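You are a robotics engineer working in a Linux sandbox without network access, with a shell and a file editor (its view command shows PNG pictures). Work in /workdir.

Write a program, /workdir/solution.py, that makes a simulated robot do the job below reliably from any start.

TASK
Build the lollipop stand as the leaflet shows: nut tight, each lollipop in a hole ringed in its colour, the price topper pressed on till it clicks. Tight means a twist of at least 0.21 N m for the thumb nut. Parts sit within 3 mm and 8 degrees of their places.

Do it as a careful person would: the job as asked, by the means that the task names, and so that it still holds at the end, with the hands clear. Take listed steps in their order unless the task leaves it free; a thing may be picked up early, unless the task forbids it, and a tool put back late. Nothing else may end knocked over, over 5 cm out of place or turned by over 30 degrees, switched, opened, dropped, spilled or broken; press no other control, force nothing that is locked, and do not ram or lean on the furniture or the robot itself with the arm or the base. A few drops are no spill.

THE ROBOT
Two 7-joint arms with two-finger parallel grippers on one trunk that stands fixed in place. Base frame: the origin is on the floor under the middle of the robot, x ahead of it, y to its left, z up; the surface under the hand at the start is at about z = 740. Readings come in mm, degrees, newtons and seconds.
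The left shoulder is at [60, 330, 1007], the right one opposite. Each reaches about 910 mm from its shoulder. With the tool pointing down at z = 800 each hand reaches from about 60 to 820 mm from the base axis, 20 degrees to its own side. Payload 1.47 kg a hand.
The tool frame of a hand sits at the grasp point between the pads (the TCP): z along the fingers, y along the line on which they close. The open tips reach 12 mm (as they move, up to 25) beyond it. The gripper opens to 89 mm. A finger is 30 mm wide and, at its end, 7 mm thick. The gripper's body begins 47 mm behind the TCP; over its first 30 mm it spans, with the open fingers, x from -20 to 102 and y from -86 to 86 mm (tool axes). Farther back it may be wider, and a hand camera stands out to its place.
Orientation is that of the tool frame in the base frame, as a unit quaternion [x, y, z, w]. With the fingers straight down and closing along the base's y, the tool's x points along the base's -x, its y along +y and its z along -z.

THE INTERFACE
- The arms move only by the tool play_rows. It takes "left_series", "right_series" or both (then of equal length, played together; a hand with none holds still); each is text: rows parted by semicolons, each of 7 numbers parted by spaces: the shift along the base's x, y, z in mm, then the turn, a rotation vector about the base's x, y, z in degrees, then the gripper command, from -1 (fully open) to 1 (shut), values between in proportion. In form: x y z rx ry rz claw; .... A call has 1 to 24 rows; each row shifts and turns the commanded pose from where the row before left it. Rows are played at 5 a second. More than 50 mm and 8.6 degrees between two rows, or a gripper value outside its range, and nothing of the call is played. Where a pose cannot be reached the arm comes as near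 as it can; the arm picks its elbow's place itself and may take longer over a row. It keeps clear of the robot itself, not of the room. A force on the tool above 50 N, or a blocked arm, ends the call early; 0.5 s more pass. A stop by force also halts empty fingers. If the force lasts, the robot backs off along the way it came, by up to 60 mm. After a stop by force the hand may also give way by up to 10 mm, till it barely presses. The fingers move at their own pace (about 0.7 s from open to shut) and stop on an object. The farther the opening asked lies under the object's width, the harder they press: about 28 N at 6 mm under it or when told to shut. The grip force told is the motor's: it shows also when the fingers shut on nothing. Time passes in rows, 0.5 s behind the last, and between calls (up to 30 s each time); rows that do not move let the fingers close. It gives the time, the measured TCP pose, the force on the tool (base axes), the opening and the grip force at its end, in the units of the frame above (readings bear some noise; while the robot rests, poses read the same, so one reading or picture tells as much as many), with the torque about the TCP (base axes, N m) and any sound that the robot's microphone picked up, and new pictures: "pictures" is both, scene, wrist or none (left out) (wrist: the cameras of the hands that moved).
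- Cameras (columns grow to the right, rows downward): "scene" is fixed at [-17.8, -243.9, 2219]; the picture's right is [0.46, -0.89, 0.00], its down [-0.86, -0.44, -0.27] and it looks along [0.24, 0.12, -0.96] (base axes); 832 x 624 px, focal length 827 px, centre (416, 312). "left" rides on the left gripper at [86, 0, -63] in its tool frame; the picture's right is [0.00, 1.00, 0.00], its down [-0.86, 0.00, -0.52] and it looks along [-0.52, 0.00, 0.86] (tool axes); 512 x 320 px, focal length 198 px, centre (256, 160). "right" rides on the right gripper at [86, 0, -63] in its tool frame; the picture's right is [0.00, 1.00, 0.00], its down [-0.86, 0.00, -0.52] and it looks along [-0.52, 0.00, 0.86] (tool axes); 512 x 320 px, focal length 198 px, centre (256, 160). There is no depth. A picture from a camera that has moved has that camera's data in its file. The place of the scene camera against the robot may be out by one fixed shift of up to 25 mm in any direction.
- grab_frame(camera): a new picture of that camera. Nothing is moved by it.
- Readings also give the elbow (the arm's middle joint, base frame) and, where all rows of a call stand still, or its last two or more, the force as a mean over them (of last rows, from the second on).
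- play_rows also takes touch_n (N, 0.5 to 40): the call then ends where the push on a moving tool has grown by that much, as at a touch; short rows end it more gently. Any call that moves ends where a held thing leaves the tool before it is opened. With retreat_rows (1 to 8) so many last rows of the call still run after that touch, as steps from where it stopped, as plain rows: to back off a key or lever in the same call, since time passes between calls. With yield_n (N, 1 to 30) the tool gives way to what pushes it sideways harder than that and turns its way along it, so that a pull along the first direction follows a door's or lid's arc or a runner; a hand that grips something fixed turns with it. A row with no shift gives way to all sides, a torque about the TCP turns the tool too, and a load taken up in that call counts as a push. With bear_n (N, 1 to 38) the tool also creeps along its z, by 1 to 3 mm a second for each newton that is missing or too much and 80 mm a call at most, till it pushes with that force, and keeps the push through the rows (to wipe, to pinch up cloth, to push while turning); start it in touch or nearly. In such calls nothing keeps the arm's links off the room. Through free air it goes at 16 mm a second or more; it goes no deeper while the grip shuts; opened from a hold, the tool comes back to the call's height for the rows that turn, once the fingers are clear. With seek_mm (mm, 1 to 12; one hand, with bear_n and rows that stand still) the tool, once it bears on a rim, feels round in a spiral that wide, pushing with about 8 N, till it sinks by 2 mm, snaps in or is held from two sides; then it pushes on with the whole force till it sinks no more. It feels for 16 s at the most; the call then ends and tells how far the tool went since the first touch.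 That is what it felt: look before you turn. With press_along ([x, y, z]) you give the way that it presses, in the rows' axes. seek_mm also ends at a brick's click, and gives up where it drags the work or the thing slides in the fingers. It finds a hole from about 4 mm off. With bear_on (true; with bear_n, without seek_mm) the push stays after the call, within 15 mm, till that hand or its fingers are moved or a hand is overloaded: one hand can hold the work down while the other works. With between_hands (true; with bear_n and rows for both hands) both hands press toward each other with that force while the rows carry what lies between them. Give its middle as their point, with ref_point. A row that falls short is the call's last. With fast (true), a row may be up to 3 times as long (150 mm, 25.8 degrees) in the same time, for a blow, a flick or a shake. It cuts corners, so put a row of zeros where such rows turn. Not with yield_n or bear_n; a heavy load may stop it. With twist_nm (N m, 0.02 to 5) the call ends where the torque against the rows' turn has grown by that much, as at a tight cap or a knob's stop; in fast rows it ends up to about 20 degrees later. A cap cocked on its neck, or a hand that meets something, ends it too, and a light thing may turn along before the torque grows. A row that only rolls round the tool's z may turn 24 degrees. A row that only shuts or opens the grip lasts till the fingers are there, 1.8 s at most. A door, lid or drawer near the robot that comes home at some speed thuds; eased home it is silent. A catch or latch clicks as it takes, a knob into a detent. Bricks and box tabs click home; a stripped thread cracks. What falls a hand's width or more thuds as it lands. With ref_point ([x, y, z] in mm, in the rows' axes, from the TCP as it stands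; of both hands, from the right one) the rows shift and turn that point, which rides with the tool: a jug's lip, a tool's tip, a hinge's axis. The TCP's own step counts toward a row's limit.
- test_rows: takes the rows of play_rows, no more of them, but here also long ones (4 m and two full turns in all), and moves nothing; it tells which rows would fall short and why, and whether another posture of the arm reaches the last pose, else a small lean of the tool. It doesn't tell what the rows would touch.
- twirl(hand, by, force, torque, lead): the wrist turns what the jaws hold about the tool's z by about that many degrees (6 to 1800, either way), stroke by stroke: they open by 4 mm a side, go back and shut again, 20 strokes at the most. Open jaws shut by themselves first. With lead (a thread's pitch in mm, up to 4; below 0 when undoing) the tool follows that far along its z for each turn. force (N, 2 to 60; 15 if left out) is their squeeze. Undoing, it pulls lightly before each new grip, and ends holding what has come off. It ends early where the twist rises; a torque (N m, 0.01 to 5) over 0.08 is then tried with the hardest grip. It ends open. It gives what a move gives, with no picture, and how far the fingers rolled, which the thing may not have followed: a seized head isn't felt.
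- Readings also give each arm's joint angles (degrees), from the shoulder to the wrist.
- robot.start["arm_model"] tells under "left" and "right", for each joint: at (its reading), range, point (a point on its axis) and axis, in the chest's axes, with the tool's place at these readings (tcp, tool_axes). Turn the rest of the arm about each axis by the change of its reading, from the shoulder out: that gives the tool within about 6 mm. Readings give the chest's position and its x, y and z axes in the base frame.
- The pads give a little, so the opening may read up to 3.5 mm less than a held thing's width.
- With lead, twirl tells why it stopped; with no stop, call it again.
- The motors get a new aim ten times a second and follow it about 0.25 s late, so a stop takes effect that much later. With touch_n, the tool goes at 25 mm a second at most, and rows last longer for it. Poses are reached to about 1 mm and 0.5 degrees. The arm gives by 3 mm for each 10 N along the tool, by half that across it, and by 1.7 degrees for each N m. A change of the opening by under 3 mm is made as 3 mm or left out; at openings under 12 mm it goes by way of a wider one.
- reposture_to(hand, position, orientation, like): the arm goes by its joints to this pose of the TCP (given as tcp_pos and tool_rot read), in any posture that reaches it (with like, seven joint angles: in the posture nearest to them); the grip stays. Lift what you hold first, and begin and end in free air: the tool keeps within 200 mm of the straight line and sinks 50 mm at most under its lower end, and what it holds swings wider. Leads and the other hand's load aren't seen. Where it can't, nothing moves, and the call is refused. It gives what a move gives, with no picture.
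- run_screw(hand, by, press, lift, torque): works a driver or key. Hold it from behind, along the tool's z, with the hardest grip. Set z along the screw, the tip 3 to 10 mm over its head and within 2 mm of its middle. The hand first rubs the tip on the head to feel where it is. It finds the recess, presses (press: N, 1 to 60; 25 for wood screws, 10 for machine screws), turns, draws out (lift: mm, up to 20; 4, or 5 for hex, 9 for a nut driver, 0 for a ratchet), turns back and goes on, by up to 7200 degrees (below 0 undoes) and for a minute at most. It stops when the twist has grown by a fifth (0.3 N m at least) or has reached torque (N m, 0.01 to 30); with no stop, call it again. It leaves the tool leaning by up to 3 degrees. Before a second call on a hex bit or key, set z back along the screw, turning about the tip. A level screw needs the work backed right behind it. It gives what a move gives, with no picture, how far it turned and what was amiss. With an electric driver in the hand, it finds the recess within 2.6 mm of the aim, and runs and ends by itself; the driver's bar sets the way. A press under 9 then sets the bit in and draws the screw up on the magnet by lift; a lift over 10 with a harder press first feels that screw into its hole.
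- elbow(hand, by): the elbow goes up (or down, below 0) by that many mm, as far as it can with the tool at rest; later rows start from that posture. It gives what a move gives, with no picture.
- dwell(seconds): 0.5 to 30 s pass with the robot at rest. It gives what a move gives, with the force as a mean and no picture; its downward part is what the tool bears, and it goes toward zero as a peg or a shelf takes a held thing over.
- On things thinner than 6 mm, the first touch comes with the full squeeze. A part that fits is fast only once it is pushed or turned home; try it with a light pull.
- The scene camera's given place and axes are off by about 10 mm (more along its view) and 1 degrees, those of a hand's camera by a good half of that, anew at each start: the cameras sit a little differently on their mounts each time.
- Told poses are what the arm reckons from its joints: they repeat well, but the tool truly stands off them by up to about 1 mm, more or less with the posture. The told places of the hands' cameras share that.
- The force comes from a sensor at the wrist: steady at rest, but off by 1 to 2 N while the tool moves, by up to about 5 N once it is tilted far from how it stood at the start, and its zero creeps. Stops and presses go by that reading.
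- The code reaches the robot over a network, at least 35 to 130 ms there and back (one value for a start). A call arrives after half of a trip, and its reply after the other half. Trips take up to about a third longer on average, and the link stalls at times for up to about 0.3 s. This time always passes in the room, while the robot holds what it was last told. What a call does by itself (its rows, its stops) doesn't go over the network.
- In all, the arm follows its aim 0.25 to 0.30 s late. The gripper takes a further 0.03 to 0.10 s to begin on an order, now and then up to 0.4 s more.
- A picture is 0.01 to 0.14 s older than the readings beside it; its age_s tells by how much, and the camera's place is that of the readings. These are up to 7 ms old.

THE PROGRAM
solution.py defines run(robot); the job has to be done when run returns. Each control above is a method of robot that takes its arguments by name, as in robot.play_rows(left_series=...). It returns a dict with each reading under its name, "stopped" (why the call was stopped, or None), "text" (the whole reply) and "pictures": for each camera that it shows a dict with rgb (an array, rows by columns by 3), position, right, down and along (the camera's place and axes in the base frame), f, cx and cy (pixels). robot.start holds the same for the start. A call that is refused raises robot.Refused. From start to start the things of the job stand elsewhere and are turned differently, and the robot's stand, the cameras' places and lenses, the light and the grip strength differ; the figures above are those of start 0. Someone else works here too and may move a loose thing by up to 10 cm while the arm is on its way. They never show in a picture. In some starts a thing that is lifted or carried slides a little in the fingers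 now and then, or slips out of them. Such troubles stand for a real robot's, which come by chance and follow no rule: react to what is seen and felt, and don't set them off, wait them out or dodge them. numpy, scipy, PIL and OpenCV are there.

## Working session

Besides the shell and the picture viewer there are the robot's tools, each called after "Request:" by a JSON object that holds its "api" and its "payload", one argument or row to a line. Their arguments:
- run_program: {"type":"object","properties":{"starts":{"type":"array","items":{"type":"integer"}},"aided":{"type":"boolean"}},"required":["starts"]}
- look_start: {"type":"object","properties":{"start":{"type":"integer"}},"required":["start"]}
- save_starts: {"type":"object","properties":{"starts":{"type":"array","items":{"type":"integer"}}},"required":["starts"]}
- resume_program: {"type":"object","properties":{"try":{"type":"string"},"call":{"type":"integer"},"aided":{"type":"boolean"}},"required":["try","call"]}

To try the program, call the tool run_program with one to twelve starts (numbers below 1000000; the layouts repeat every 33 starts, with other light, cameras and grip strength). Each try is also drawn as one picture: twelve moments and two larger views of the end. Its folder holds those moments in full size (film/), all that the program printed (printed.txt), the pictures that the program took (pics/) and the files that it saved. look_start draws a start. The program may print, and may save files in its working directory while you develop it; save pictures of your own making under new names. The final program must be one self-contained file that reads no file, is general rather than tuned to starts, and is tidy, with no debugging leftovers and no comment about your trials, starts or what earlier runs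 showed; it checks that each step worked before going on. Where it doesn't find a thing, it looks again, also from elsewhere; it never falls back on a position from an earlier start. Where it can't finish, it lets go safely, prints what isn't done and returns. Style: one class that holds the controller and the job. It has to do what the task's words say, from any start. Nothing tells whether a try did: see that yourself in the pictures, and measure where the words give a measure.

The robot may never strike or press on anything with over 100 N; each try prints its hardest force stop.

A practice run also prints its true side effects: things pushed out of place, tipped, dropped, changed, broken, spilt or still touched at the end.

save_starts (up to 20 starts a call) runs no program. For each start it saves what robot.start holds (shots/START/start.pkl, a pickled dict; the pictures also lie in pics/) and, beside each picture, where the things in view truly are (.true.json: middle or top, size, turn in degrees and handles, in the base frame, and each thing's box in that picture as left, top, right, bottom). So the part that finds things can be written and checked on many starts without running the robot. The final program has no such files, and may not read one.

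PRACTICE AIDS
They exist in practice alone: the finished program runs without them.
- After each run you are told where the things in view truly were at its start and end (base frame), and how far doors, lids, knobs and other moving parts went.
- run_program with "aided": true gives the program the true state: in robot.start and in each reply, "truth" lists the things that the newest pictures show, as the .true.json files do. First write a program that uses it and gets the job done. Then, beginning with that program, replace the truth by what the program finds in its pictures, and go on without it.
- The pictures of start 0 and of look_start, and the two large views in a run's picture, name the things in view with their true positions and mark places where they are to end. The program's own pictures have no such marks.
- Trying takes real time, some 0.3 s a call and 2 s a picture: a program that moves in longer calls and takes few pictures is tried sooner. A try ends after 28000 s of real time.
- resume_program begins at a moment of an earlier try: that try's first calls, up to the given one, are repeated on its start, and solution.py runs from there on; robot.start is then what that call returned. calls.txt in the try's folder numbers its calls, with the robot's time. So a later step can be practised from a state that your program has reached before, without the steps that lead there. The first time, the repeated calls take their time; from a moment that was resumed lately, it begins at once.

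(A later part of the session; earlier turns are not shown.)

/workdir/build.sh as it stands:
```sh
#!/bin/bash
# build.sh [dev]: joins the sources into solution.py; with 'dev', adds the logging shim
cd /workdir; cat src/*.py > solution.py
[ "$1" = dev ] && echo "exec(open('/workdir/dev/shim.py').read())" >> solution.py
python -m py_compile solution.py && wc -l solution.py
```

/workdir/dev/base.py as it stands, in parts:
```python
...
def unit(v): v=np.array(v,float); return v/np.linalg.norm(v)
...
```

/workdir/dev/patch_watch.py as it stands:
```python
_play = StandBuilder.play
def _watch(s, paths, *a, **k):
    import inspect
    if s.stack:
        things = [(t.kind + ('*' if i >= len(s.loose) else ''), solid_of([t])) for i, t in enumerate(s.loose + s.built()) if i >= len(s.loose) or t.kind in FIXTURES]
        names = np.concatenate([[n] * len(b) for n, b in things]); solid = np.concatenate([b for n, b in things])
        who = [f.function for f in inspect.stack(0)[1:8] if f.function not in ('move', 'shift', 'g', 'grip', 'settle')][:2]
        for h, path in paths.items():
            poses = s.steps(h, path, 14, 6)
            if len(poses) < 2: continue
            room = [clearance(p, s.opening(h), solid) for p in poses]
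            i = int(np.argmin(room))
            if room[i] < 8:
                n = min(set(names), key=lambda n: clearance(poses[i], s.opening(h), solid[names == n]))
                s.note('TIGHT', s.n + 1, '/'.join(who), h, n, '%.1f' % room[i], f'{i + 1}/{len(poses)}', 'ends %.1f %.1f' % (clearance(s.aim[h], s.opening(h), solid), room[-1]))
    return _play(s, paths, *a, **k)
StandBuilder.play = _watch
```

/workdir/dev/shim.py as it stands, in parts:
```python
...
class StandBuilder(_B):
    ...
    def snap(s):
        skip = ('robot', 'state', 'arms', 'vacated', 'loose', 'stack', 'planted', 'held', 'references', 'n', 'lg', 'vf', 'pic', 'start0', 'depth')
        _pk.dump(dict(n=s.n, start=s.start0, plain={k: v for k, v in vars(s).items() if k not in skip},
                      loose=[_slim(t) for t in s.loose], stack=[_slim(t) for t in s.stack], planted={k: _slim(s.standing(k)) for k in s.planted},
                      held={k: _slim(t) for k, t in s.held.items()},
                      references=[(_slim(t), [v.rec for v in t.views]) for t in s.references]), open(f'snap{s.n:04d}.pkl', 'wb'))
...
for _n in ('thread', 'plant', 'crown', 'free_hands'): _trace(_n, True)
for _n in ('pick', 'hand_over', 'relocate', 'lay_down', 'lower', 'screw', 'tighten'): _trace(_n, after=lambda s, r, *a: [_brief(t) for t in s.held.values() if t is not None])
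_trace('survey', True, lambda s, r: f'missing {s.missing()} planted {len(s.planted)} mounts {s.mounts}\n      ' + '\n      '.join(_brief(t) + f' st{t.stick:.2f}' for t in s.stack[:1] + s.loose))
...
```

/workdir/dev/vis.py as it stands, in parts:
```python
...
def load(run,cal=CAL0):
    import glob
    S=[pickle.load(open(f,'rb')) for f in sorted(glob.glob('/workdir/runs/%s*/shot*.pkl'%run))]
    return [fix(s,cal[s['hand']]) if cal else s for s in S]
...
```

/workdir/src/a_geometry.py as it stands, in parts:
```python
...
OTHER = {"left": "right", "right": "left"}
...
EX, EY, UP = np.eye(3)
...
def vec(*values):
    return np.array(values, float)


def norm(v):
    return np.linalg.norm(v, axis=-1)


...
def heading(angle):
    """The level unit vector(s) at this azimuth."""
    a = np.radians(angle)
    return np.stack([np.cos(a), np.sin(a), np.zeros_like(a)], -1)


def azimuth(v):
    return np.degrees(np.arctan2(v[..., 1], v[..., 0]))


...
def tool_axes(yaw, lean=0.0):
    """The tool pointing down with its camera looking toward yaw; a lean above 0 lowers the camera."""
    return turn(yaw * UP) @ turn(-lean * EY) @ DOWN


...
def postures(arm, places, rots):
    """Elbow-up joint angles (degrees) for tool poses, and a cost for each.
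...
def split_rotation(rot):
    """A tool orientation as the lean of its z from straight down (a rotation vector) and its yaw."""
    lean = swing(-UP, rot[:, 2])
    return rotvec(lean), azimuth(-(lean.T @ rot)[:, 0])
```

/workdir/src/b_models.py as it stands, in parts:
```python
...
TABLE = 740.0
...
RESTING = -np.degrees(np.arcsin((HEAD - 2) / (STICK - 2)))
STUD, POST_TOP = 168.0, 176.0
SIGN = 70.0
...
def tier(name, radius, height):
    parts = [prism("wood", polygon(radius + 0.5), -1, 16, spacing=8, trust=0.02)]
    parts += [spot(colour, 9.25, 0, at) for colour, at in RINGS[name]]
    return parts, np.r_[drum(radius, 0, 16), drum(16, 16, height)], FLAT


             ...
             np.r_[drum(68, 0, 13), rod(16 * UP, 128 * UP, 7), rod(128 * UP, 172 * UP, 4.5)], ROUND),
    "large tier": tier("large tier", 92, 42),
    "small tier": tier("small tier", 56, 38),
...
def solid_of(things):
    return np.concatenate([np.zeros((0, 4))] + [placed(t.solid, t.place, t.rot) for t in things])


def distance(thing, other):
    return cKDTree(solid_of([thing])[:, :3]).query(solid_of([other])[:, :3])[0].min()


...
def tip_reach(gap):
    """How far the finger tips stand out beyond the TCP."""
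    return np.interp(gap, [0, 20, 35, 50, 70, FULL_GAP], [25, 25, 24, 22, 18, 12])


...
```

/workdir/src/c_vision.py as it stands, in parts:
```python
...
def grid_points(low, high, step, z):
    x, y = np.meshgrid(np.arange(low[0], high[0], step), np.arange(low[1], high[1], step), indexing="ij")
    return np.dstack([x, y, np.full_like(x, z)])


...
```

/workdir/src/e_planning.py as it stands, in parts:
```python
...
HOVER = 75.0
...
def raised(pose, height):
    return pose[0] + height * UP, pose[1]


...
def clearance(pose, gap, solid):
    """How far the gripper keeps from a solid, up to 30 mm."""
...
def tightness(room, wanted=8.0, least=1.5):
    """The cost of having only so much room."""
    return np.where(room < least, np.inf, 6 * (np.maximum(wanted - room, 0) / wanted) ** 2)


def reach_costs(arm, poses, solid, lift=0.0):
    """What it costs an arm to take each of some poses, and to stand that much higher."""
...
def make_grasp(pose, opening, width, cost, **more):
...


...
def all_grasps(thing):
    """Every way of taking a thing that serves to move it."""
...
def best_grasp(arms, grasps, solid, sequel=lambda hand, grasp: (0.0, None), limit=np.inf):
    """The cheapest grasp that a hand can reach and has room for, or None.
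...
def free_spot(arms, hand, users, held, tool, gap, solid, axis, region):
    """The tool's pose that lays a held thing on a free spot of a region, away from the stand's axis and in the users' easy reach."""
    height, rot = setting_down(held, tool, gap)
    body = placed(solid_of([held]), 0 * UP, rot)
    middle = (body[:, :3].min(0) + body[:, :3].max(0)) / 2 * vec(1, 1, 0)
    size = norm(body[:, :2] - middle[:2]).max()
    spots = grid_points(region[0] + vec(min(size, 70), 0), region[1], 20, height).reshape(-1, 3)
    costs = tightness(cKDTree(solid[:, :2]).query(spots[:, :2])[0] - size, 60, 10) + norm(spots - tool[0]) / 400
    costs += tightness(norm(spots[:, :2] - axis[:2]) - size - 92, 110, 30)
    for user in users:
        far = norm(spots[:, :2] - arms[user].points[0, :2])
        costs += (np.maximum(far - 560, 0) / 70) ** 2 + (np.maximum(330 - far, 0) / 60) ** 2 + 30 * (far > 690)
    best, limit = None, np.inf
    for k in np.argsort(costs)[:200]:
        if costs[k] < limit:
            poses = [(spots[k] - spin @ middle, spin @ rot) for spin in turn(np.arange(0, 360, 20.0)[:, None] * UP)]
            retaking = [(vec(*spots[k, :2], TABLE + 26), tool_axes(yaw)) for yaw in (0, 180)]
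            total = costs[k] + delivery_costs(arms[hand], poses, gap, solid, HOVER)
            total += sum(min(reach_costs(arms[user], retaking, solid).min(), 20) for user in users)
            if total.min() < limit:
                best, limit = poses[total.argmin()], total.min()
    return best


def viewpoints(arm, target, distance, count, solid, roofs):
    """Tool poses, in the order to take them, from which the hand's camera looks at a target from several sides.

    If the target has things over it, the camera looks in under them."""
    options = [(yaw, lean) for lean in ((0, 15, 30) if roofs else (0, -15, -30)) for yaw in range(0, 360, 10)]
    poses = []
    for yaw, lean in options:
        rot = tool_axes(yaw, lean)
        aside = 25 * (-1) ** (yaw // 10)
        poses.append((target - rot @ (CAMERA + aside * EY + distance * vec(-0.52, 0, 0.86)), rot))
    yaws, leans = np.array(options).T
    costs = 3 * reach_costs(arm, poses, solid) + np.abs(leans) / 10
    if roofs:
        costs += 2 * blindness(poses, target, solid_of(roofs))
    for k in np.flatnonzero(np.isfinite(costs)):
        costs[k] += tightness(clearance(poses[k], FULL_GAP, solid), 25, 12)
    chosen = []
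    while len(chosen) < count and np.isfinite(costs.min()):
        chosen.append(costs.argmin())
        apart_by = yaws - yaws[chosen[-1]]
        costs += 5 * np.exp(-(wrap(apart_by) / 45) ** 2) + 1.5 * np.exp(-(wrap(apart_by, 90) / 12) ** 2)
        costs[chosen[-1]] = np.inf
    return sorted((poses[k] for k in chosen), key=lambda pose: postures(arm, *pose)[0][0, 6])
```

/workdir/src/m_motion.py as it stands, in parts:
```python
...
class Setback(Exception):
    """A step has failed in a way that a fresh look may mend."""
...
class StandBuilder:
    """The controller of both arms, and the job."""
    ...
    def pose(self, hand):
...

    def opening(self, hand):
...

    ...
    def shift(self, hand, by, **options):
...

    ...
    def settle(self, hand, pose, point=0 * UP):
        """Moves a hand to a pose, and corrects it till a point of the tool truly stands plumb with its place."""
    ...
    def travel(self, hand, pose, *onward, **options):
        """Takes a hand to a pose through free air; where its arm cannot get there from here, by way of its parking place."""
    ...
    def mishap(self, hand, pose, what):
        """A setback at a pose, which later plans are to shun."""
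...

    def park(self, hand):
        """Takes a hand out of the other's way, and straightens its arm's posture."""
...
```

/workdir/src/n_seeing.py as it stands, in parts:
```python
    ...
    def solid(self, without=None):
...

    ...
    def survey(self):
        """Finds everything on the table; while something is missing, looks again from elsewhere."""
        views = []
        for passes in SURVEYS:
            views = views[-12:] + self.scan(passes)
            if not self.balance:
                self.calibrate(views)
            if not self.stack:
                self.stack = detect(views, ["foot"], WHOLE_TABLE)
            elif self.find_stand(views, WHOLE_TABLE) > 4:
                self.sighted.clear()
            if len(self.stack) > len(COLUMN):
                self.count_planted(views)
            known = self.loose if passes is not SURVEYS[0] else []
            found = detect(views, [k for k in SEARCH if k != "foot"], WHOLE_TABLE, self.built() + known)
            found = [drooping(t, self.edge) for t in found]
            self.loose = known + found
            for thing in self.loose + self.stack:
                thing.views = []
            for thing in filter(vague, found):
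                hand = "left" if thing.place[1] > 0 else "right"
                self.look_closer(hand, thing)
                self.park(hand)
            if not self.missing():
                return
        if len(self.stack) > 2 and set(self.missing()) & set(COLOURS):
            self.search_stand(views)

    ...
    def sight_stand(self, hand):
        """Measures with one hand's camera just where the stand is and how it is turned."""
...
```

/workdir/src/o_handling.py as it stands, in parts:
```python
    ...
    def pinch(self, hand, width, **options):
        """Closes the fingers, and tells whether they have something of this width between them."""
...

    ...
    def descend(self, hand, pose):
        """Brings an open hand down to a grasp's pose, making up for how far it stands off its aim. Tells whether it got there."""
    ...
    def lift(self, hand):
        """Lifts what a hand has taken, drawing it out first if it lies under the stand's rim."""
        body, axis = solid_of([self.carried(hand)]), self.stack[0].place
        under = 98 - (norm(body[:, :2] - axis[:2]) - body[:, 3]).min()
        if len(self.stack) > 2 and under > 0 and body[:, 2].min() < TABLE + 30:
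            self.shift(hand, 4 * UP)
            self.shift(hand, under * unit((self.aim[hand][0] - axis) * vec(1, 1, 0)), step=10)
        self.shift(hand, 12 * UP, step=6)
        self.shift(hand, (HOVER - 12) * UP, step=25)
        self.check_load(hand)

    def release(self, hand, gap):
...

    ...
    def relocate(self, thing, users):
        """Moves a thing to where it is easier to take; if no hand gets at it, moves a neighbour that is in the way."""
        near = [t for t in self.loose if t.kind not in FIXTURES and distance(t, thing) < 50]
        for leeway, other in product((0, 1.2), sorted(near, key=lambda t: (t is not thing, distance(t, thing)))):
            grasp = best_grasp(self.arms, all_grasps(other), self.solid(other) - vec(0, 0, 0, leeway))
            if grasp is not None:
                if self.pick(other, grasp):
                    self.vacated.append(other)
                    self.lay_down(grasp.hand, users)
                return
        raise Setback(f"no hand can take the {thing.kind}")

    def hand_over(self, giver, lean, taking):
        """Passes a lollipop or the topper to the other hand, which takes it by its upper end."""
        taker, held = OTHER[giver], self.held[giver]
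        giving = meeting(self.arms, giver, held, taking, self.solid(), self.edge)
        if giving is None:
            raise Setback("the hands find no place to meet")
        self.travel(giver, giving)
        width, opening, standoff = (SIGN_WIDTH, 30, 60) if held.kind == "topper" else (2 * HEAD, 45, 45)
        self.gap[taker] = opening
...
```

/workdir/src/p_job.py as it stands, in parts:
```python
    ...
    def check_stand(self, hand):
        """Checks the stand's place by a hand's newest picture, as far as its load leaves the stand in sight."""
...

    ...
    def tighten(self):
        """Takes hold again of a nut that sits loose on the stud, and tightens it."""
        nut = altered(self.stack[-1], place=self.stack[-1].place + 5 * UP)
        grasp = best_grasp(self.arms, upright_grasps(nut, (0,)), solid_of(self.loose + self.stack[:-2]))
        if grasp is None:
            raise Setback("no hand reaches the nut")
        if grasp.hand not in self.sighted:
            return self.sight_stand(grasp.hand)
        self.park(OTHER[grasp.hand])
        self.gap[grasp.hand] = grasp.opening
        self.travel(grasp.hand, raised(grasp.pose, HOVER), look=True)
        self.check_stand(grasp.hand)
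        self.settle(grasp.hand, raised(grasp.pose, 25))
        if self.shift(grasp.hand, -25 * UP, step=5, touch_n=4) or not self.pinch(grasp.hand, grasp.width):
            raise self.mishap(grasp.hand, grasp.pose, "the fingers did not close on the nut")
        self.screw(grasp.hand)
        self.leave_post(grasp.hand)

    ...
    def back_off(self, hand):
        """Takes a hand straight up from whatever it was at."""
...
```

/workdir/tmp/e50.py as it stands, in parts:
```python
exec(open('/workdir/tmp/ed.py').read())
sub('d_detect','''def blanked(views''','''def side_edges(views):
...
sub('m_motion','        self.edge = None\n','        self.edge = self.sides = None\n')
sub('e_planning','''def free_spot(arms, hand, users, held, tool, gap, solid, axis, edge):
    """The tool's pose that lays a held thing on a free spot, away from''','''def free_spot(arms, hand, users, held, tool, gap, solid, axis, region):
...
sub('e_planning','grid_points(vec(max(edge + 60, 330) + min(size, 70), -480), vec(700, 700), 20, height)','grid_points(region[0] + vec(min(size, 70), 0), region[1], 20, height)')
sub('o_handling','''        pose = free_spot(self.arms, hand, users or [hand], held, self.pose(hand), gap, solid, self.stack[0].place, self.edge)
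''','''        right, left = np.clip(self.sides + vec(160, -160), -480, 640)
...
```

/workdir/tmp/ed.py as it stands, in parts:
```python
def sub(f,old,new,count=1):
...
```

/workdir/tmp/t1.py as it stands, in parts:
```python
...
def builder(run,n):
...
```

```bash
cd /workdir && python - <<'E'
import glob,json
P=[]
for s in range(33):
    for f in glob.glob(f'shots/{s}/pics/*scene*.true.json'):
        T=json.load(open(f)); T=T if isinstance(T,list) else T.get('things',T)
        P+=[tuple(round(x) for x in t['centre'][:2]) for t in T if t['name']=='stand foot']
print(sorted(P))
E
cat > tmp/e51.py <<'E'
exec(open('/workdir/tmp/ed.py').read())
sub('e_planning','''def viewpoints(arm''','''def stand_shift(axis, thing, loose, edge):
    """The straight shift by which the stand best leaves a thing free, and comes too near to nothing on its way; or None."""
    spots = grid_points(vec(max(edge + 120, 400), -100), vec(590, 230), 10, TABLE).reshape(-1, 3)
    ways, costs = np.linspace(axis, spots, 20)[..., :2], norm(spots - axis) / 80
    for other in loose:
        away = cKDTree(solid_of([other])[:, :2]).query(ways)[0] - RIM
        costs += tightness(away[-1], *((130, 70) if other is thing else (80, 15)))
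        costs[away.min(0) < min(away[0, 0] - 0.5, 12)] = np.inf
    return spots[costs.argmin()] - axis if np.isfinite(costs.min()) else None


def stud_grasps(axis):
    return [make_grasp((axis + (POST_TOP - 10 + tip_reach(8)) * UP, tool_axes(yaw)), 18, 8.0, 0.0) for yaw in range(0, 360, 5)]


def viewpoints(arm''')
sub('b_models','STUD, POST_TOP = 168.0, 176.0','STUD, POST_TOP, RIM = 168.0, 176.0, 92.0')
sub('b_models','tier("large tier", 92, 42)','tier("large tier", RIM, 42)')
sub('e_planning','- size - 92, 110, 30)','- size - RIM, 110, 30)')
sub('o_handling','under = 98 - (','under = RIM + 6 - (')
sub('o_handling','''moves a neighbour that is in the way."""''','''moves a neighbour or the stand out of the way."""''')
sub('o_handling','''                return
        raise Setback(f"no hand can take the {thing.kind}")
''','''                return
        if thing.place[2] > TABLE + 40 or norm((solid_of([thing])[:, :3] - self.stack[0].place)[:, :2]).min() > RIM + 60:
            raise Setback(f"no hand can take the {thing.kind}")
        self.shift_stand(thing)

    def take_on_post(self, grasp, what):
        """Comes down on the post's top and closes the fingers there."""
        self.park(OTHER[grasp.hand])
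        self.gap[grasp.hand] = grasp.opening
        self.travel(grasp.hand, raised(grasp.pose, HOVER), look=True)
        self.check_stand(grasp.hand)
        self.settle(grasp.hand, raised(grasp.pose, 25))
        if self.shift(grasp.hand, -25 * UP, step=5, touch_n=4) or not self.pinch(grasp.hand, grasp.width):
            raise self.mishap(grasp.hand, grasp.pose, f"the fingers did not close on the {what}")

    def shift_stand(self, thing):
        """Carries the stand by its stud, just clear of the table, away from a thing that it keeps the hands from."""
        foot = self.stack[0]
        way = stand_shift(foot.place, thing, self.loose, self.edge)
        grasp = best_grasp(self.arms, [] if way is None else stud_grasps(foot.place), self.solid(foot),
                           lambda hand, g: (postures(self.arms[hand], g.pose[0] + way, g.pose[1])[1][0], None))
        if grasp is None:
            raise Setback(f"the stand keeps the hands from the {thing.kind}")
        if grasp.hand not in self.sighted:
            return self.sight_stand(grasp.hand)
        hand = grasp.hand
        self.take_on_post(grasp, "stud")
        self.shift(hand, 8 * UP, step=2, rest=2)
        self.shift(hand, way, step=5, touch_n=4)
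        self.shift(hand, (grasp.pose[0][2] - self.aim[hand][0][2]) * UP, step=2, touch_n=15)
        self.release(hand, grasp.opening)
        for part in self.stack:
            part.place = vec(*self.pose(hand)[0][:2], part.place[2])
        self.sighted.clear()
        self.back_off(hand)
''')
sub('p_job','''        self.park(OTHER[grasp.hand])
        self.gap[grasp.hand] = grasp.opening
        self.travel(grasp.hand, raised(grasp.pose, HOVER), look=True)
        self.check_stand(grasp.hand)
        self.settle(grasp.hand, raised(grasp.pose, 25))
        if self.shift(grasp.hand, -25 * UP, step=5, touch_n=4) or not self.pinch(grasp.hand, grasp.width):
            raise self.mishap(grasp.hand, grasp.pose, "the fingers did not close on the nut")
''','''        self.take_on_post(grasp, "nut")
''')
sub('o_handling','''        self.sighted.clear()
        self.back_off(hand)
''','''        self.sighted.clear()
        self.shift(hand, HOVER * UP, step=15)
''')
E
python tmp/e51.py; sed -i "s/'lower', 'screw', 'tighten')/'lower', 'screw', 'tighten', 'shift_stand')/" dev/shim.py
cat > tmp/t48.py <<'E'
exec(open('/workdir/tmp/t1.py').read())
for run,n,k in (('055_start211',828,'green'),('053_start211',570,'red'),('047_start75',9999,'green')):
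    B=builder(run,n); ax=B.stack[0].place; edge=snap(run,n).edge
    t=min([t for t in B.loose if t.kind==k],key=lambda t:norm(t.place-ax))
    way=stand_shift(ax,t,B.loose,edge); print(run,ax,t.place,way)
    if way is None: continue
    g=best_grasp(B.arms,stud_grasps(ax),B.solid(B.stack[0]),lambda hand, g: (postures(B.arms[hand], g.pose[0] + way, g.pose[1])[1][0], None))
    print(g and (g.hand,g.cost,split_rotation(g.pose[1])[1]))
    for p in B.stack: p.place=p.place+way
    g=best_grasp(B.arms,all_grasps(t),B.solid(t)); print(g and (g.hand,g.cost,g.width))
E
python tmp/t48.py
```

```text
[(394, 3), (408, -49), (418, 129), (419, 106), (421, 141), (431, 121), (434, 199), (437, 184), (455, 46), (470, -52), (470, 50), (470, 150), (488, 81), (495, 8), (497, -27), (499, 187), (504, 84), (508, 79), (509, -61), (521, 18), (521, 117), (530, 203), (531, 128), (541, 204), (546, 236), (553, 66), (569, 62), (569, 110), (579, 56), (593, -77), (597, -23), (598, 192), (610, -72)]
055_start211 [592.82 -76.36 740.  ] [622.58  14.07 752.5 ] [-162.82  156.36    0.  ]
('right', 2.3437499999999933, np.float64(170.0))
('left', -0.008944649350840286, 4.0)
053_start211 [593.28 -76.44 740.  ] [690.15 -56.24 752.49] [-83.28 116.44   0.  ]
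('right', 2.3437499999999933, np.float64(125.00000000000001))
('left', 3.2266907184906097, 25.0)
047_start75 [541.48 204.46 739.99] [643.63 217.7  752.49] None
```

```bash
cd /workdir && cat > tmp/t49.py <<'E'
exec(open('/workdir/tmp/t1.py').read())
B=builder('047_start75',9999); print(snap('047_start75',9999).edge, B.stack[0].place)
for t in B.loose: print(t.kind,t.place[:2].round(),round(norm((solid_of([t])[:,:3]-B.stack[0].place)[:,:2]).min()),end='; ')
E
python tmp/t49.py; cp dev/patch_watch.py dev/patch.py; ls runs/055_start211/snap*.pkl | sed 's/.*snap//' | tr '\n' ' '; grep -nE "^(80[2-6]|82[89]) " runs/055_start211/calls.txt; W=120 ./lg 055_start211 802 806
```

```text
225.0 [541.48 204.46 739.99]
block [ 455. -185.] 342; leaflet [708. 278.] 170; peg block [479. -30.] 208; topper [ 725. -190.] 350; red [339. -50.] 325; red [311.  81.] 183; green [376. -25.] 236; green [617. -78.] 293; green [698. 190.] 157; yellow [ 685. -209.] 438; yellow [321. 112.] 160; yellow [300. 153.] 245; yellow [ 280. -243.] 518; red [589. 284.] 93; red [487. 145.] 74; green [644. 218.] 103; 0250.pkl 0293.pkl 0299.pkl 0348.pkl 0406.pkl 0412.pkl 0443.pkl 0447.pkl 0504.pkl 0550.pkl 0575.pkl 0580.pkl 0598.pkl 0640.pkl 0657.pkl 0690.pkl 0753.pkl 0804.pkl 0809.pkl 0828.pkl 0830.pkl 0848.pkl 0850.pkl 0868.pkl 0870.pkl 0889.pkl 0891.pkl 0910.pkl 0912.pkl 0930.pkl 0932.pkl 0951.pkl 0953.pkl 802:802 1516.3 s play_rows
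803:803 1517.2 s play_rows
804:804 1518.6 s play_rows
805:805 1532.1 s play_rows
806:806 1533.0 s play_rows
828:828 1579.5 s play_rows
829:829 1592.8 s play_rows
 802 1516.3 r11 touch_n=3 r [666.1,-103.6,880.2] g24.8 F[0.1,-0.5,1.1] T
 803 1517.2 r1 r [666.1,-103.6,880.1] g38.1 F[-0.2,-0.4,0.7] 
 804 1518.6 r4 [pic] r [666.8,-103.4,925.2] g38.1 F[0.1,-0.7,0.3] 
# plant green @804
## relocate green[621.3 14.3 752.5] az-52 el-7 s0.64 (left,right) @804
!! SETBACK no hand can take the green
# free_hands @804
 805 1532.1 r1 l [307.8,558.2,1038.7] g40.8 F[-0.2,0.1,-1.0] 
 806 1533.0 r1 r [666.8,-103.5,924.9] g50.0 F[-0.3,-0.3,0.5] 
```

```bash
cd /workdir && echo "055_start211 804" > dev/resume.txt && ./build.sh dev
```

```text
2362 solution.py
```

Request:
{"api": "resume_program", "payload": {
  "try": "055_start211",
  "call": 804
}}

```text
start 211: the program ran to its end; ended at 3826 s after 1230 calls; force stops 0; side effects: none; picture: runs/056_start211/film.png
truly, at the start (base frame, mm): stand foot middle [593.0, -77.0, 828.0], turned -154.0 degrees; large tier middle [545.0, 179.0, 761.0], turned -89.0 degrees; small tier middle [794.0, 295.0, 759.0], turned -158.0 degrees; spacer middle [366.0, 239.0, 751.0], turned 57.0 degrees; spacer middle [606.0, 421.0, 751.0], turned 51.0 degrees; collar middle [435.0, 330.0, 744.0], turned 101.0 degrees; red lollipop middle [354.0, -512.0, 748.0], turned -84.0 degrees; red lollipop middle [747.0, -477.0, 748.0], turned -48.0 degrees; red lollipop middle [371.0, -309.0, 748.0], turned 138.0 degrees; red lollipop middle [615.0, -517.0, 748.0], turned 134.0 degrees; green lollipop middle [461.0, -330.0, 748.0], turned -119.0 degrees; green lollipop middle [548.0, -210.0, 748.0], turned 69.0 degrees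; green lollipop middle [290.0, -369.0, 746.0], turned 103.0 degrees; green lollipop middle [423.0, -178.0, 748.0], turned 1.0 degrees; yellow lollipop middle [350.0, -95.0, 748.0], turned -82.0 degrees; yellow lollipop middle [646.0, -546.0, 748.0], turned 63.0 degrees
truly, at the end (base frame, mm): stand foot middle [591.0, -77.0, 828.0], turned -154.0 degrees; large tier middle [590.0, -77.0, 799.0], turned -65.0 degrees; small tier middle [591.0, -77.0, 861.0], turned -155.0 degrees; collar middle [590.0, -77.0, 884.0], turned 102.0 degrees; red lollipop middle [558.0, 0.0, 829.0], turned -155.0 degrees; red lollipop middle [664.0, -39.0, 829.0], turned 97.0 degrees; red lollipop middle [520.0, -106.0, 829.0], turned -65.0 degrees; red lollipop middle [625.0, -145.0, 829.0], turned -11.0 degrees; green lollipop middle [617.0, 2.0, 829.0], turned 160.0 degrees; green lollipop middle [561.0, -148.0, 829.0], turned -20.0 degrees; green lollipop middle [514.0, -45.0, 829.0], turned -128.0 degrees; green lollipop middle [664.0, -101.0, 829.0], turned 52.0 degrees; yellow lollipop middle [609.0, -36.0, 893.0], turned 34.0 degrees; yellow lollipop middle [554.0, -60.0, 893.0], turned -21.0 degrees; yellow lollipop middle [580.0, -114.0, 893.0], turned -20.0 degrees; yellow lollipop middle [684.0, -15.0, 748.0], turned 103.0 degrees
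[862 pick] Setback: the green is not where it was.
[1200 pick] Setback: the yellow has slipped out of the left hand.
[1313 plant] Setback: the yellow has slipped out of the left hand.
[1424 plant] Setback: no hand can bring the yellow to the stand.
[1530 plant] Setback: no hand can bring the yellow to the stand.
[1561 pick] Setback: the yellow is not where it was.
[1698 plant] Setback: no hand can bring the yellow to the stand.
[1817 plant] Setback: no hand can bring the yellow to the stand.
[1922 plant] Setback: no hand can bring the yellow to the stand.
[2029 plant] Setback: no hand can bring the yellow to the stand.
Stopping: no hand can bring the yellow to the stand.
Not done: stand 1 yellow lollipop(s); press the topper on.
calls 2034 t 3825.8 cpu 546 stack 7 planted 11 tight True
```

```bash
cd /workdir; W=170 ./lg 056_start211 804 870 | grep -vE "^ ?\[|test" | head -70
```

```text
 805 1476.1 elbow r0 by=300 l [428.1,492.1,1057.8] g25.8 F[-0.7,-0.6,-0.2] left hand out of reach, approached as far as the arm can: row 1
 806 1480.5 reposture_to r0 l [309.9,560.1,1039.8] g25.8 F[-0.4,-0.2,-0.7] 
 807 1482.9 elbow r0 by=300 r [507.9,-99.3,1107.2] g38.1 F[-0.1,0.6,0.8] right hand out of reach, approached as far as the arm can: row 1
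 809 1484.4 r4 [pic] r [434.1,-73.5,1187.6] g18.0 F[0.0,-0.4,0.5] 
 835 1488.3 r1 r [434.3,-73.8,1187.5] g18.0 F[-0.2,-0.2,0.6] 
 836 1493.8 reposture_to r0 r [310.2,-560.2,1039.5] g18.0 F[-0.3,-0.8,0.3] 
 838 1497.3 r14 [pic] r [592.3,-76.1,1005.6] g18.0 F[0.2,-0.6,0.4] 
#### check_stand right @838
 => check_stand small tier[592.8 -76.4 842. ] yaw24.5 s0.00 cpu0.0
 839 1499.1 r6 r [592.4,-76.3,956.3] g18.0 F[-0.1,-0.6,0.5] 
TIGHT 840 take_on_post/shift_stand right nut* 3.0 2/2 ends 16.5 3.0
 840 1500.7 r5 touch_n=4 r [592.0,-76.0,930.8] g18.0 F[-0.1,-0.6,0.5] 
 841 1501.7 r1 r [592.1,-76.0,931.0] g7.5 F[-0.2,-0.1,0.9] 
 842 1503.5 r6 r [591.1,-76.7,931.4] g7.5 F[2.2,1.5,-11.3] 
TIGHT 843 shift_stand/relocate right foot* -4.5 1/17 ends -1.4 30.0
 843 1504.8 r24 touch_n=4 r [589.1,-76.3,932.2] g7.5 F[5.5,-1.5,-3.6] T
 844 1505.6 r1 touch_n=15 r [589.2,-76.5,932.1] g7.5 F[5.4,-1.6,-3.6] 
 845 1507.2 r1 r [588.5,-76.2,932.7] g18.0 F[-0.1,-0.9,0.3] 
TIGHT 846 shift_stand/relocate right foot* 6.0 1/6 ends 2.9 30.0
 846 1508.8 r5 r [586.5,-73.5,1007.8] g18.0 F[-0.2,-0.8,-0.4] 
 => shift_stand [] cpu2.5
 => relocate [] cpu13.8
## relocate green[621.3 14.3 752.5] az-52 el-7 s0.64 (left,right) @846
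### pick green[621.3 14.3 752.5] az-52 el-7 s0.64 grasp(left [624.6 32.8 772.6] lean[-28.4 2.8 0. ] yaw-108 o33 w25.0 c13.5) @846
 847 1521.8 elbow r0 by=300 r [586.8,-74.1,1008.0] g18.0 F[-0.3,-0.6,0.3] right hand out of reach, approached as far as the arm can: row 1
 849 1525.2 r13 r [306.3,-559.3,1041.9] g18.0 F[0.2,-0.7,0.8] 
 851 1529.3 r16 [pic] l [625.0,33.5,847.9] g43.9 F[-0.5,0.0,-0.4] 
#### look_closer left green[621.3 14.3 752.5] az-52 el-7 s0.64 @851
 852 1530.4 elbow r0 by=300 l [625.1,33.4,848.1] g43.9 F[-0.7,-0.1,-0.3] left hand out of reach, approached as far as the arm can: row 1
 856 1539.1 r24 l [651.9,38.5,935.3] g88.7 F[-0.4,-0.3,-0.7] 
 857 1540.8 r6 [pic] l [654.4,39.8,887.5] g88.7 F[-0.3,0.1,-0.8] 
 860 1543.2 r8 [pic] l [662.0,24.2,887.5] g88.7 F[-0.3,-0.1,-0.8] 
 862 1545.9 r10 [pic] l [611.8,114.2,852.5] g88.7 F[-0.5,-0.1,-0.1] 
 => look_closer None cpu3.5
!! SETBACK the green is not where it was
# free_hands @862
 863 1546.8 r1 l [612.0,114.2,852.6] g88.7 F[-0.5,-0.1,-0.1] 
 864 1547.8 r1 r [306.9,-558.7,1041.5] g33.3 F[-0.3,-0.7,0.2] 
 866 1551.9 r13 l [310.3,560.2,1039.8] g88.7 F[-0.2,0.3,-0.6] 
# survey @866
 867 1555.8 r13 [pic] l [470.0,101.7,1010.3] g88.7 F[0.0,0.3,-0.6] r [466.4,-498.6,1012.0] g88.7 F[-0.6,-0.5,0.5] 
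 868 1557.7 r6 [pic] l [469.7,291.0,1010.4] g88.7 F[-0.1,0.1,-0.9] r [466.6,-308.6,1011.7] g88.7 F[-0.4,-0.4,0.2] 
 869 1560.3 r6 [pic] l [469.9,480.2,1010.3] g88.7 F[-0.3,0.2,-0.4] r [466.7,-119.0,1011.6] g88.7 F[0.0,-0.5,0.6] 
 870 1564.3 r17 [pic] l [568.9,560.1,1010.5] g88.7 F[-0.4,-0.2,0.2] r [565.9,-38.7,1011.6] g88.7 F[-0.2,-0.5,0.1] 
```

```bash
cd /workdir && W=190 ./lg 056_start211 1313 1426 '^#|=> (look|shift|surv)|!!|^ (yellow|foot|leaf)' | head -50; grep -E "g7\.[0-9] F" runs/056_start211/log.txt | sed -E 's/ J\[[^]]*\] e[0-9]+//g; s/ +/ /g' | cut -c1-120 | sed -n 5,16p
```

```text
!! SETBACK the yellow has slipped out of the left hand
# free_hands @1313
# survey @1317
 => survey missing [] planted 11 
 foot[593.3 -76.3 740. ] yaw24.8 s0.97 st1.00
 leaflet[730. -67.8 740. ] yaw-2.9 s0.44 st1.00
 yellow[717.5 -7.2 752.5] az-169 el-7 s0.54 st0.22 cpu11.6
# plant yellow @1335
## relocate yellow[717.5 -7.2 752.5] az-169 el-7 s0.54 (left,right) @1335
### shift_stand yellow[717.5 -7.2 752.5] az-169 el-7 s0.54 @1335
#### check_stand right @1341
 => shift_stand [] cpu0.7
## relocate yellow[717.5 -7.2 752.5] az-169 el-7 s0.54 (left,right) @1351
### shift_stand yellow[717.5 -7.2 752.5] az-169 el-7 s0.54 @1351
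#### sight_stand right @1351
 => shift_stand [] cpu1.5
## relocate yellow[717.5 -7.2 752.5] az-169 el-7 s0.54 (left,right) @1359
### shift_stand yellow[717.5 -7.2 752.5] az-169 el-7 s0.54 @1359
#### check_stand right @1362
 => shift_stand [] cpu0.7
## relocate yellow[717.5 -7.2 752.5] az-169 el-7 s0.54 (left,right) @1372
### shift_stand yellow[717.5 -7.2 752.5] az-169 el-7 s0.54 @1372
#### sight_stand right @1372
 => shift_stand [] cpu1.7
## relocate yellow[717.5 -7.2 752.5] az-169 el-7 s0.54 (left,right) @1380
### shift_stand yellow[717.5 -7.2 752.5] az-169 el-7 s0.54 @1380
#### check_stand right @1382
 => shift_stand [] cpu0.7
## relocate yellow[717.5 -7.2 752.5] az-169 el-7 s0.54 (left,right) @1392
### shift_stand yellow[717.5 -7.2 752.5] az-169 el-7 s0.54 @1392
#### sight_stand right @1392
 => shift_stand [] cpu1.5
## relocate yellow[717.5 -7.2 752.5] az-169 el-7 s0.54 (left,right) @1400
### shift_stand yellow[717.5 -7.2 752.5] az-169 el-7 s0.54 @1400
#### check_stand right @1402
 => shift_stand [] cpu0.7
## relocate yellow[717.5 -7.2 752.5] az-169 el-7 s0.54 (left,right) @1412
### shift_stand yellow[717.5 -7.2 752.5] az-169 el-7 s0.54 @1412
#### sight_stand right @1412
 => shift_stand [] cpu1.8
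!! SETBACK no hand can bring the yellow to the stand
# free_hands @1424
 1346 2339.6 r1 r [592.9,-75.8,931.3] g7.5 F[-0.1,0.1,0.8] 
 1347 2341.4 r6 r [591.7,-76.5,931.6] g7.5 F[2.4,2.3,-10.3] 
 1348 2342.6 r24 touch_n=4 r [590.5,-77.3,932.1] g7.5 F[4.3,1.9,-2.3] M[0.08,-0.17,0.01] stopped in row 3 (right hand): 
 1349 2343.4 r1 touch_n=15 r [590.5,-77.3,932.1] g7.5 F[4.6,1.6,0.2] M[0.14,-0.11,0.0] 
 1367 2380.6 r1 r [592.0,-76.2,931.7] g7.5 F[0.6,-1.0,0.6] 
 1368 2382.4 r6 r [590.6,-76.9,932.0] g7.5 F[3.3,0.7,-10.5] 
 1369 2383.8 r24 touch_n=4 r [586.2,-77.1,933.6] g7.5 F[6.4,-2.0,-3.4] M[0.05,-0.17,-0.02] stopped in row 4 (right hand)
 1370 2384.5 r1 touch_n=15 r [586.4,-77.3,933.5] g7.5 F[6.2,-2.1,-1.7] M[0.06,-0.08,-0.01] 
 1387 2421.4 r1 r [592.0,-76.1,933.3] g7.5 F[0.2,-1.1,0.8] 
 1388 2423.2 r6 r [591.4,-76.3,933.6] g7.5 F[3.6,-0.7,-10.3] 
 1389 2424.7 r24 touch_n=4 r [583.5,-74.9,936.6] g7.5 F[6.1,-2.3,-2.6] M[-0.04,-0.16,-0.03] stopped in row 5 (right hand
 1390 2425.7 r2 touch_n=15 r [584.1,-75.2,936.4] g7.5 F[6.6,-2.5,-0.3] M[0.02,-0.12,-0.01] 
```

```bash
cd /workdir && cp dev/patch_watch.py dev/patch.py && cat >> dev/patch.py <<'E'
def _b2(s):
    foot = s.stack[0]
    g = best_grasp({'left': s.arms['left']}, stud_grasps(foot.place), s.solid(foot)); h = g.hand
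    s.back_off(h); s.take_on_post(g, 'stud')
    print(s.pose(h)[0], s.state[h + '_ft_force'])
    for k in range(9):
        s.shift(h, 3 * UP, step=1.5, rest=3)
        print(3 * k + 3, s.pose(h)[0], s.state[h + '_ft_force'], s.opening(h))
        if s.pose(h)[0][2] > g.pose[0][2] + 8 or s.state[h + '_ft_force'][2] < -24: break
    s.shift(h, -(3 * k + 3) * UP, step=1.5, rest=2); print(s.pose(h)[0], s.state[h + '_ft_force'])
    s.release(h, 18); s.shift(h, 75 * UP, step=15)
StandBuilder.build = _b2
E
echo "053_start211 250" > dev/resume.txt && ./build.sh dev
```

```text
2362 solution.py
```

Request:
{"api": "resume_program", "payload": {
  "try": "053_start211",
  "call": 250
}}

```text
start 211: the program ran to its end; ended at 587 s after 19 calls; force stops 0; side effects: none; picture: runs/057_start211/film.png
truly, at the start (base frame, mm): stand foot middle [593.0, -77.0, 828.0], turned -154.0 degrees; large tier middle [545.0, 179.0, 761.0], turned -89.0 degrees; small tier middle [794.0, 295.0, 759.0], turned -158.0 degrees; spacer middle [366.0, 239.0, 751.0], turned 57.0 degrees; spacer middle [606.0, 421.0, 751.0], turned 51.0 degrees; collar middle [435.0, 330.0, 744.0], turned 101.0 degrees; red lollipop middle [354.0, -512.0, 748.0], turned -84.0 degrees; red lollipop middle [747.0, -477.0, 748.0], turned -48.0 degrees; red lollipop middle [371.0, -309.0, 748.0], turned 138.0 degrees; red lollipop middle [615.0, -517.0, 748.0], turned 134.0 degrees; green lollipop middle [461.0, -330.0, 748.0], turned -119.0 degrees; green lollipop middle [548.0, -210.0, 748.0], turned 69.0 degrees; green lollipop middle [290.0, -369.0, 746.0], turned 103.0 degrees; green lollipop middle [423.0, -178.0, 748.0], turned 1.0 degrees; yellow lollipop middle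 [350.0, -95.0, 748.0], turned -82.0 degrees; yellow lollipop middle [646.0, -546.0, 748.0], turned 63.0 degrees
truly, at the end (base frame, mm): stand foot middle [592.0, -78.0, 828.0], turned -155.0 degrees; large tier middle [592.0, -78.0, 799.0], turned -66.0 degrees; small tier middle [592.0, -78.0, 861.0], turned -156.0 degrees; collar middle [592.0, -78.0, 884.0], turned 101.0 degrees; red lollipop middle [354.0, -512.0, 748.0], turned -84.0 degrees; red lollipop middle [662.0, -45.0, 829.0], turned 105.0 degrees; red lollipop middle [521.0, -108.0, 829.0], turned -65.0 degrees; red lollipop middle [615.0, -517.0, 748.0], turned 134.0 degrees; green lollipop middle [461.0, -330.0, 748.0], turned -119.0 degrees; green lollipop middle [548.0, -210.0, 748.0], turned 69.0 degrees; green lollipop middle [290.0, -369.0, 746.0], turned 103.0 degrees; green lollipop middle [423.0, -178.0, 748.0], turned 1.0 degrees; yellow lollipop middle [350.0, -95.0, 748.0], turned -82.0 degrees; yellow lollipop middle [646.0, -546.0, 748.0], turned 63.0 degrees; yellow lollipop middle [650.0, -277.0, 748.0], turned -18.0 degrees; yellow lollipop middle [543.0, -506.0, 748.0], turned 104.0 degrees
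[592.9 -76.5 930.7] [0.0, -0.4, -0.3]
3 [592.9 -76.5 930.7] [-0.2, -0.3, -7.5] 7.1
6 [592.9 -76.6 930.7] [0.2, -0.7, -14.0] 7.1
9 [592.7 -76.2 930.9] [1.2, -0.4, -17.1] 7.1
12 [592.3 -76.2 932.6] [-0.1, -0.7, -18.5] 7.1
15 [592.4 -76.9 935.3] [-0.3, -0.7, -18.5] 7.1
18 [592.  -76.5 938.1] [-0.3, -0.3, -18.6] 7.1
21 [593.9 -77.3 955. ] [-0.2, 0.0, 0.0] 0.0
[593.6 -77.4 941. ] [-2.6, 1.8, 8.5]
calls 269 t 587.2 cpu 2 stack 7 planted 2 tight True
```

```bash
cd /workdir && cat > tmp/e52.py <<'E'
exec(open('/workdir/tmp/ed.py').read())
import re,shutil
shutil.copy('bak/src_053/p_job.py','/tmp/pj.py')
s=open('src/e_planning.py').read()
a,b=s.index('def stand_shift('),s.index('def viewpoints(')
s=s[:a]+'''def stand_pushes(axis, thing, loose, edge):
    """The ways to slide the stand clear of a thing: each a pose of the open fingers just off the large tier's rim, and a shift."""
    shifts = heading(np.arange(0, 360, 10.0))[:, None] * np.arange(60, 261, 20)[:, None]
    ways = np.linspace(axis, axis + shifts, 20)[..., :2]
    costs = norm(shifts) / 80 + (norm(ways[-1] - vec(490, 60)) / 150) ** 4 + tightness(ways[-1, ..., 0] - edge - RIM, 60, 20)
    for other in loose:
        away = cKDTree(solid_of([other])[:, :2]).query(ways)[0] - RIM
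        wanted, least, passing = (130, 60, -45) if other is thing else (80, 15, 10)
        costs += tightness(away[-1], wanted, least)
        costs[away.min(0) < np.minimum(away[0] - 0.5, passing)] = np.inf
    pushes = []
    for shift, cost in zip(shifts[np.arange(len(shifts)), costs.argmin(1)], costs.min(1)):
        for lean in (-42, -52, 25, 35):
            rot = tool_axes(azimuth(shift) + 180 * (lean < 0), lean)
            corner = rot @ vec(-15 * np.sign(lean), 0, tip_reach(50))
            pushes.append(make_grasp((axis - (RIM + 8) * unit(shift) + 47 * UP - corner, rot), 50, 50, cost, shift=shift))
    return pushes


'''+s[b:]
open('src/e_planning.py','w').write(s)
s=open('src/o_handling.py').read()
a,b=s.index('    def take_on_post('),s.index('    def hand_over(')
s=s[:a]+'''    def slide_stand(self, thing):
        """Pushes the stand, which is too heavy to lift, away from a thing that it keeps the hands from."""
        def sequel(hand, push):
            poses = [(push.pose[0] + share * push.shift, push.pose[1]) for share in np.linspace(0, 1, 12)]
            room = min(clearance(pose, push.opening, others) for pose in poses)
            return reach_costs(self.arms[hand], poses[-1:], others, HOVER)[0] + tightness(room), None
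        others = solid_of(self.loose)
        push = best_grasp(self.arms, stand_pushes(self.stack[0].place, thing, self.loose, self.edge), self.solid(), sequel, 30)
        if push is None:
            raise Setback(f"the stand keeps the hands from the {thing.kind}")
        hand, play = push.hand, 12 * unit(push.shift)
        self.park(OTHER[hand])
        self.gap[hand] = push.opening
        self.travel(hand, raised(push.pose, HOVER), push.pose, look=True)
        self.check_stand(hand)
        if not self.descend(hand, push.pose):
            raise self.mishap(hand, push.pose, "the fingers met something on their way to the stand")
        self.sighted.clear()
        blocked = self.shift(hand, push.shift + play, step=5, touch_n=22)
        self.shift(hand, -2 * play, step=8)
        if blocked:
            raise self.mishap(hand, push.pose, "the stand does not slide")
        for part in self.stack:
            part.place = part.place + push.shift
        self.shift(hand, HOVER * UP, step=25)
        self.sight_stand(hand)

'''+s[b:]
open('src/o_handling.py','w').write(s)
sub('o_handling','''        if thing.place[2] > TABLE + 40 or norm((solid_of([thing])[:, :3] - self.stack[0].place)[:, :2]).min() > RIM + 60:
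            raise Setback(f"no hand can take the {thing.kind}")
        self.shift_stand(thing)
''','''        if len(self.stack) < 3 or thing.place[2] > TABLE + 40 or distance(thing, self.stack[2]) > 65:
            raise Setback(f"no hand can take the {thing.kind}")
        self.slide_stand(thing)
''')
sub('p_job','''        self.take_on_post(grasp, "nut")
''','''        self.park(OTHER[grasp.hand])
        self.gap[grasp.hand] = grasp.opening
        self.travel(grasp.hand, raised(grasp.pose, HOVER), look=True)
        self.check_stand(grasp.hand)
        self.settle(grasp.hand, raised(grasp.pose, 25))
        if self.shift(grasp.hand, -25 * UP, step=5, touch_n=4) or not self.pinch(grasp.hand, grasp.width):
            raise self.mishap(grasp.hand, grasp.pose, "the fingers did not close on the nut")
''')
E
python tmp/e52.py; sed -i "s/'shift_stand'/'slide_stand'/" dev/shim.py
cat > tmp/t48.py <<'E'
exec(open('/workdir/tmp/t1.py').read())
for run,n,k in (('055_start211',828,'green'),('053_start211',570,'red'),('056_start211',1335,'yellow'),('047_start75',9999,'green')):
    B=builder(run,n); ax=B.stack[0].place; edge=snap(run,n).edge
    t=min([t for t in B.loose if t.kind==k],key=lambda t:norm(t.place-ax)); others=solid_of(B.loose)
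    def sequel(hand, push):
        poses = [(push.pose[0] + share * push.shift, push.pose[1]) for share in np.linspace(0, 1, 12)]
        room = min(clearance(pose, push.opening, others) for pose in poses)
        return reach_costs(B.arms[hand], poses[-1:], others, HOVER)[0] + tightness(room), None
    g=best_grasp(B.arms,stand_pushes(ax,t,B.loose,edge),B.solid(),sequel,30)
    print(run,ax,t.place,distance(t,B.stack[2]),g and (g.hand,g.cost,g.shift,split_rotation(g.pose[1]),clearance(g.pose,50,B.solid())))
    if g is None: continue
    touch=(g.pose[0]+12*unit(g.shift),g.pose[1]); print('  at touch',clearance(touch,50,B.solid(B.stack[2])))
    for p in B.stack: p.place=p.place+g.shift
    g=best_grasp(B.arms,all_grasps(t),B.solid(t)); print('  ',g and (g.hand,g.cost,g.width))
E
python tmp/t48.py
```

```text
055_start211 [592.82 -76.36 740.  ] [622.58  14.07 752.5 ] 25.746977011134746 ('right', 3.4185334748894003, array([-120.  ,  207.85,    0.  ]), (array([21.65, 12.5 ,  0.  ]), np.float64(119.99999999999999)), np.float64(7.852065885907038))
  at touch 11.806856546528097
   ('left', -0.008944649350840286, 4.0)
053_start211 [593.28 -76.44 740.  ] [690.15 -56.24 752.49] 26.470502671364965 ('right', 2.044827425688554, array([-70.  , 121.24,   0.  ]), (array([21.65, 12.5 ,  0.  ]), np.float64(119.99999999999999)), np.float64(7.575050698493802))
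  at touch 11.234676122083581
   ('left', 3.2266907184906097, 25.0)
056_start211 [593.32 -76.29 740.  ] [717.48  -7.18 752.5 ] 32.3390081344947 ('right', 2.990335918061111, array([-110.  ,  190.53,    0.  ]), (array([21.65, 12.5 ,  0.  ]), np.float64(119.99999999999999)), np.float64(7.1193646248249305))
  at touch 11.15012521991595
   ('right', 5.835716409494351, 25.0)
047_start75 [541.48 204.46 739.99] [643.63 217.7  752.49] 27.855936460751284 None
```

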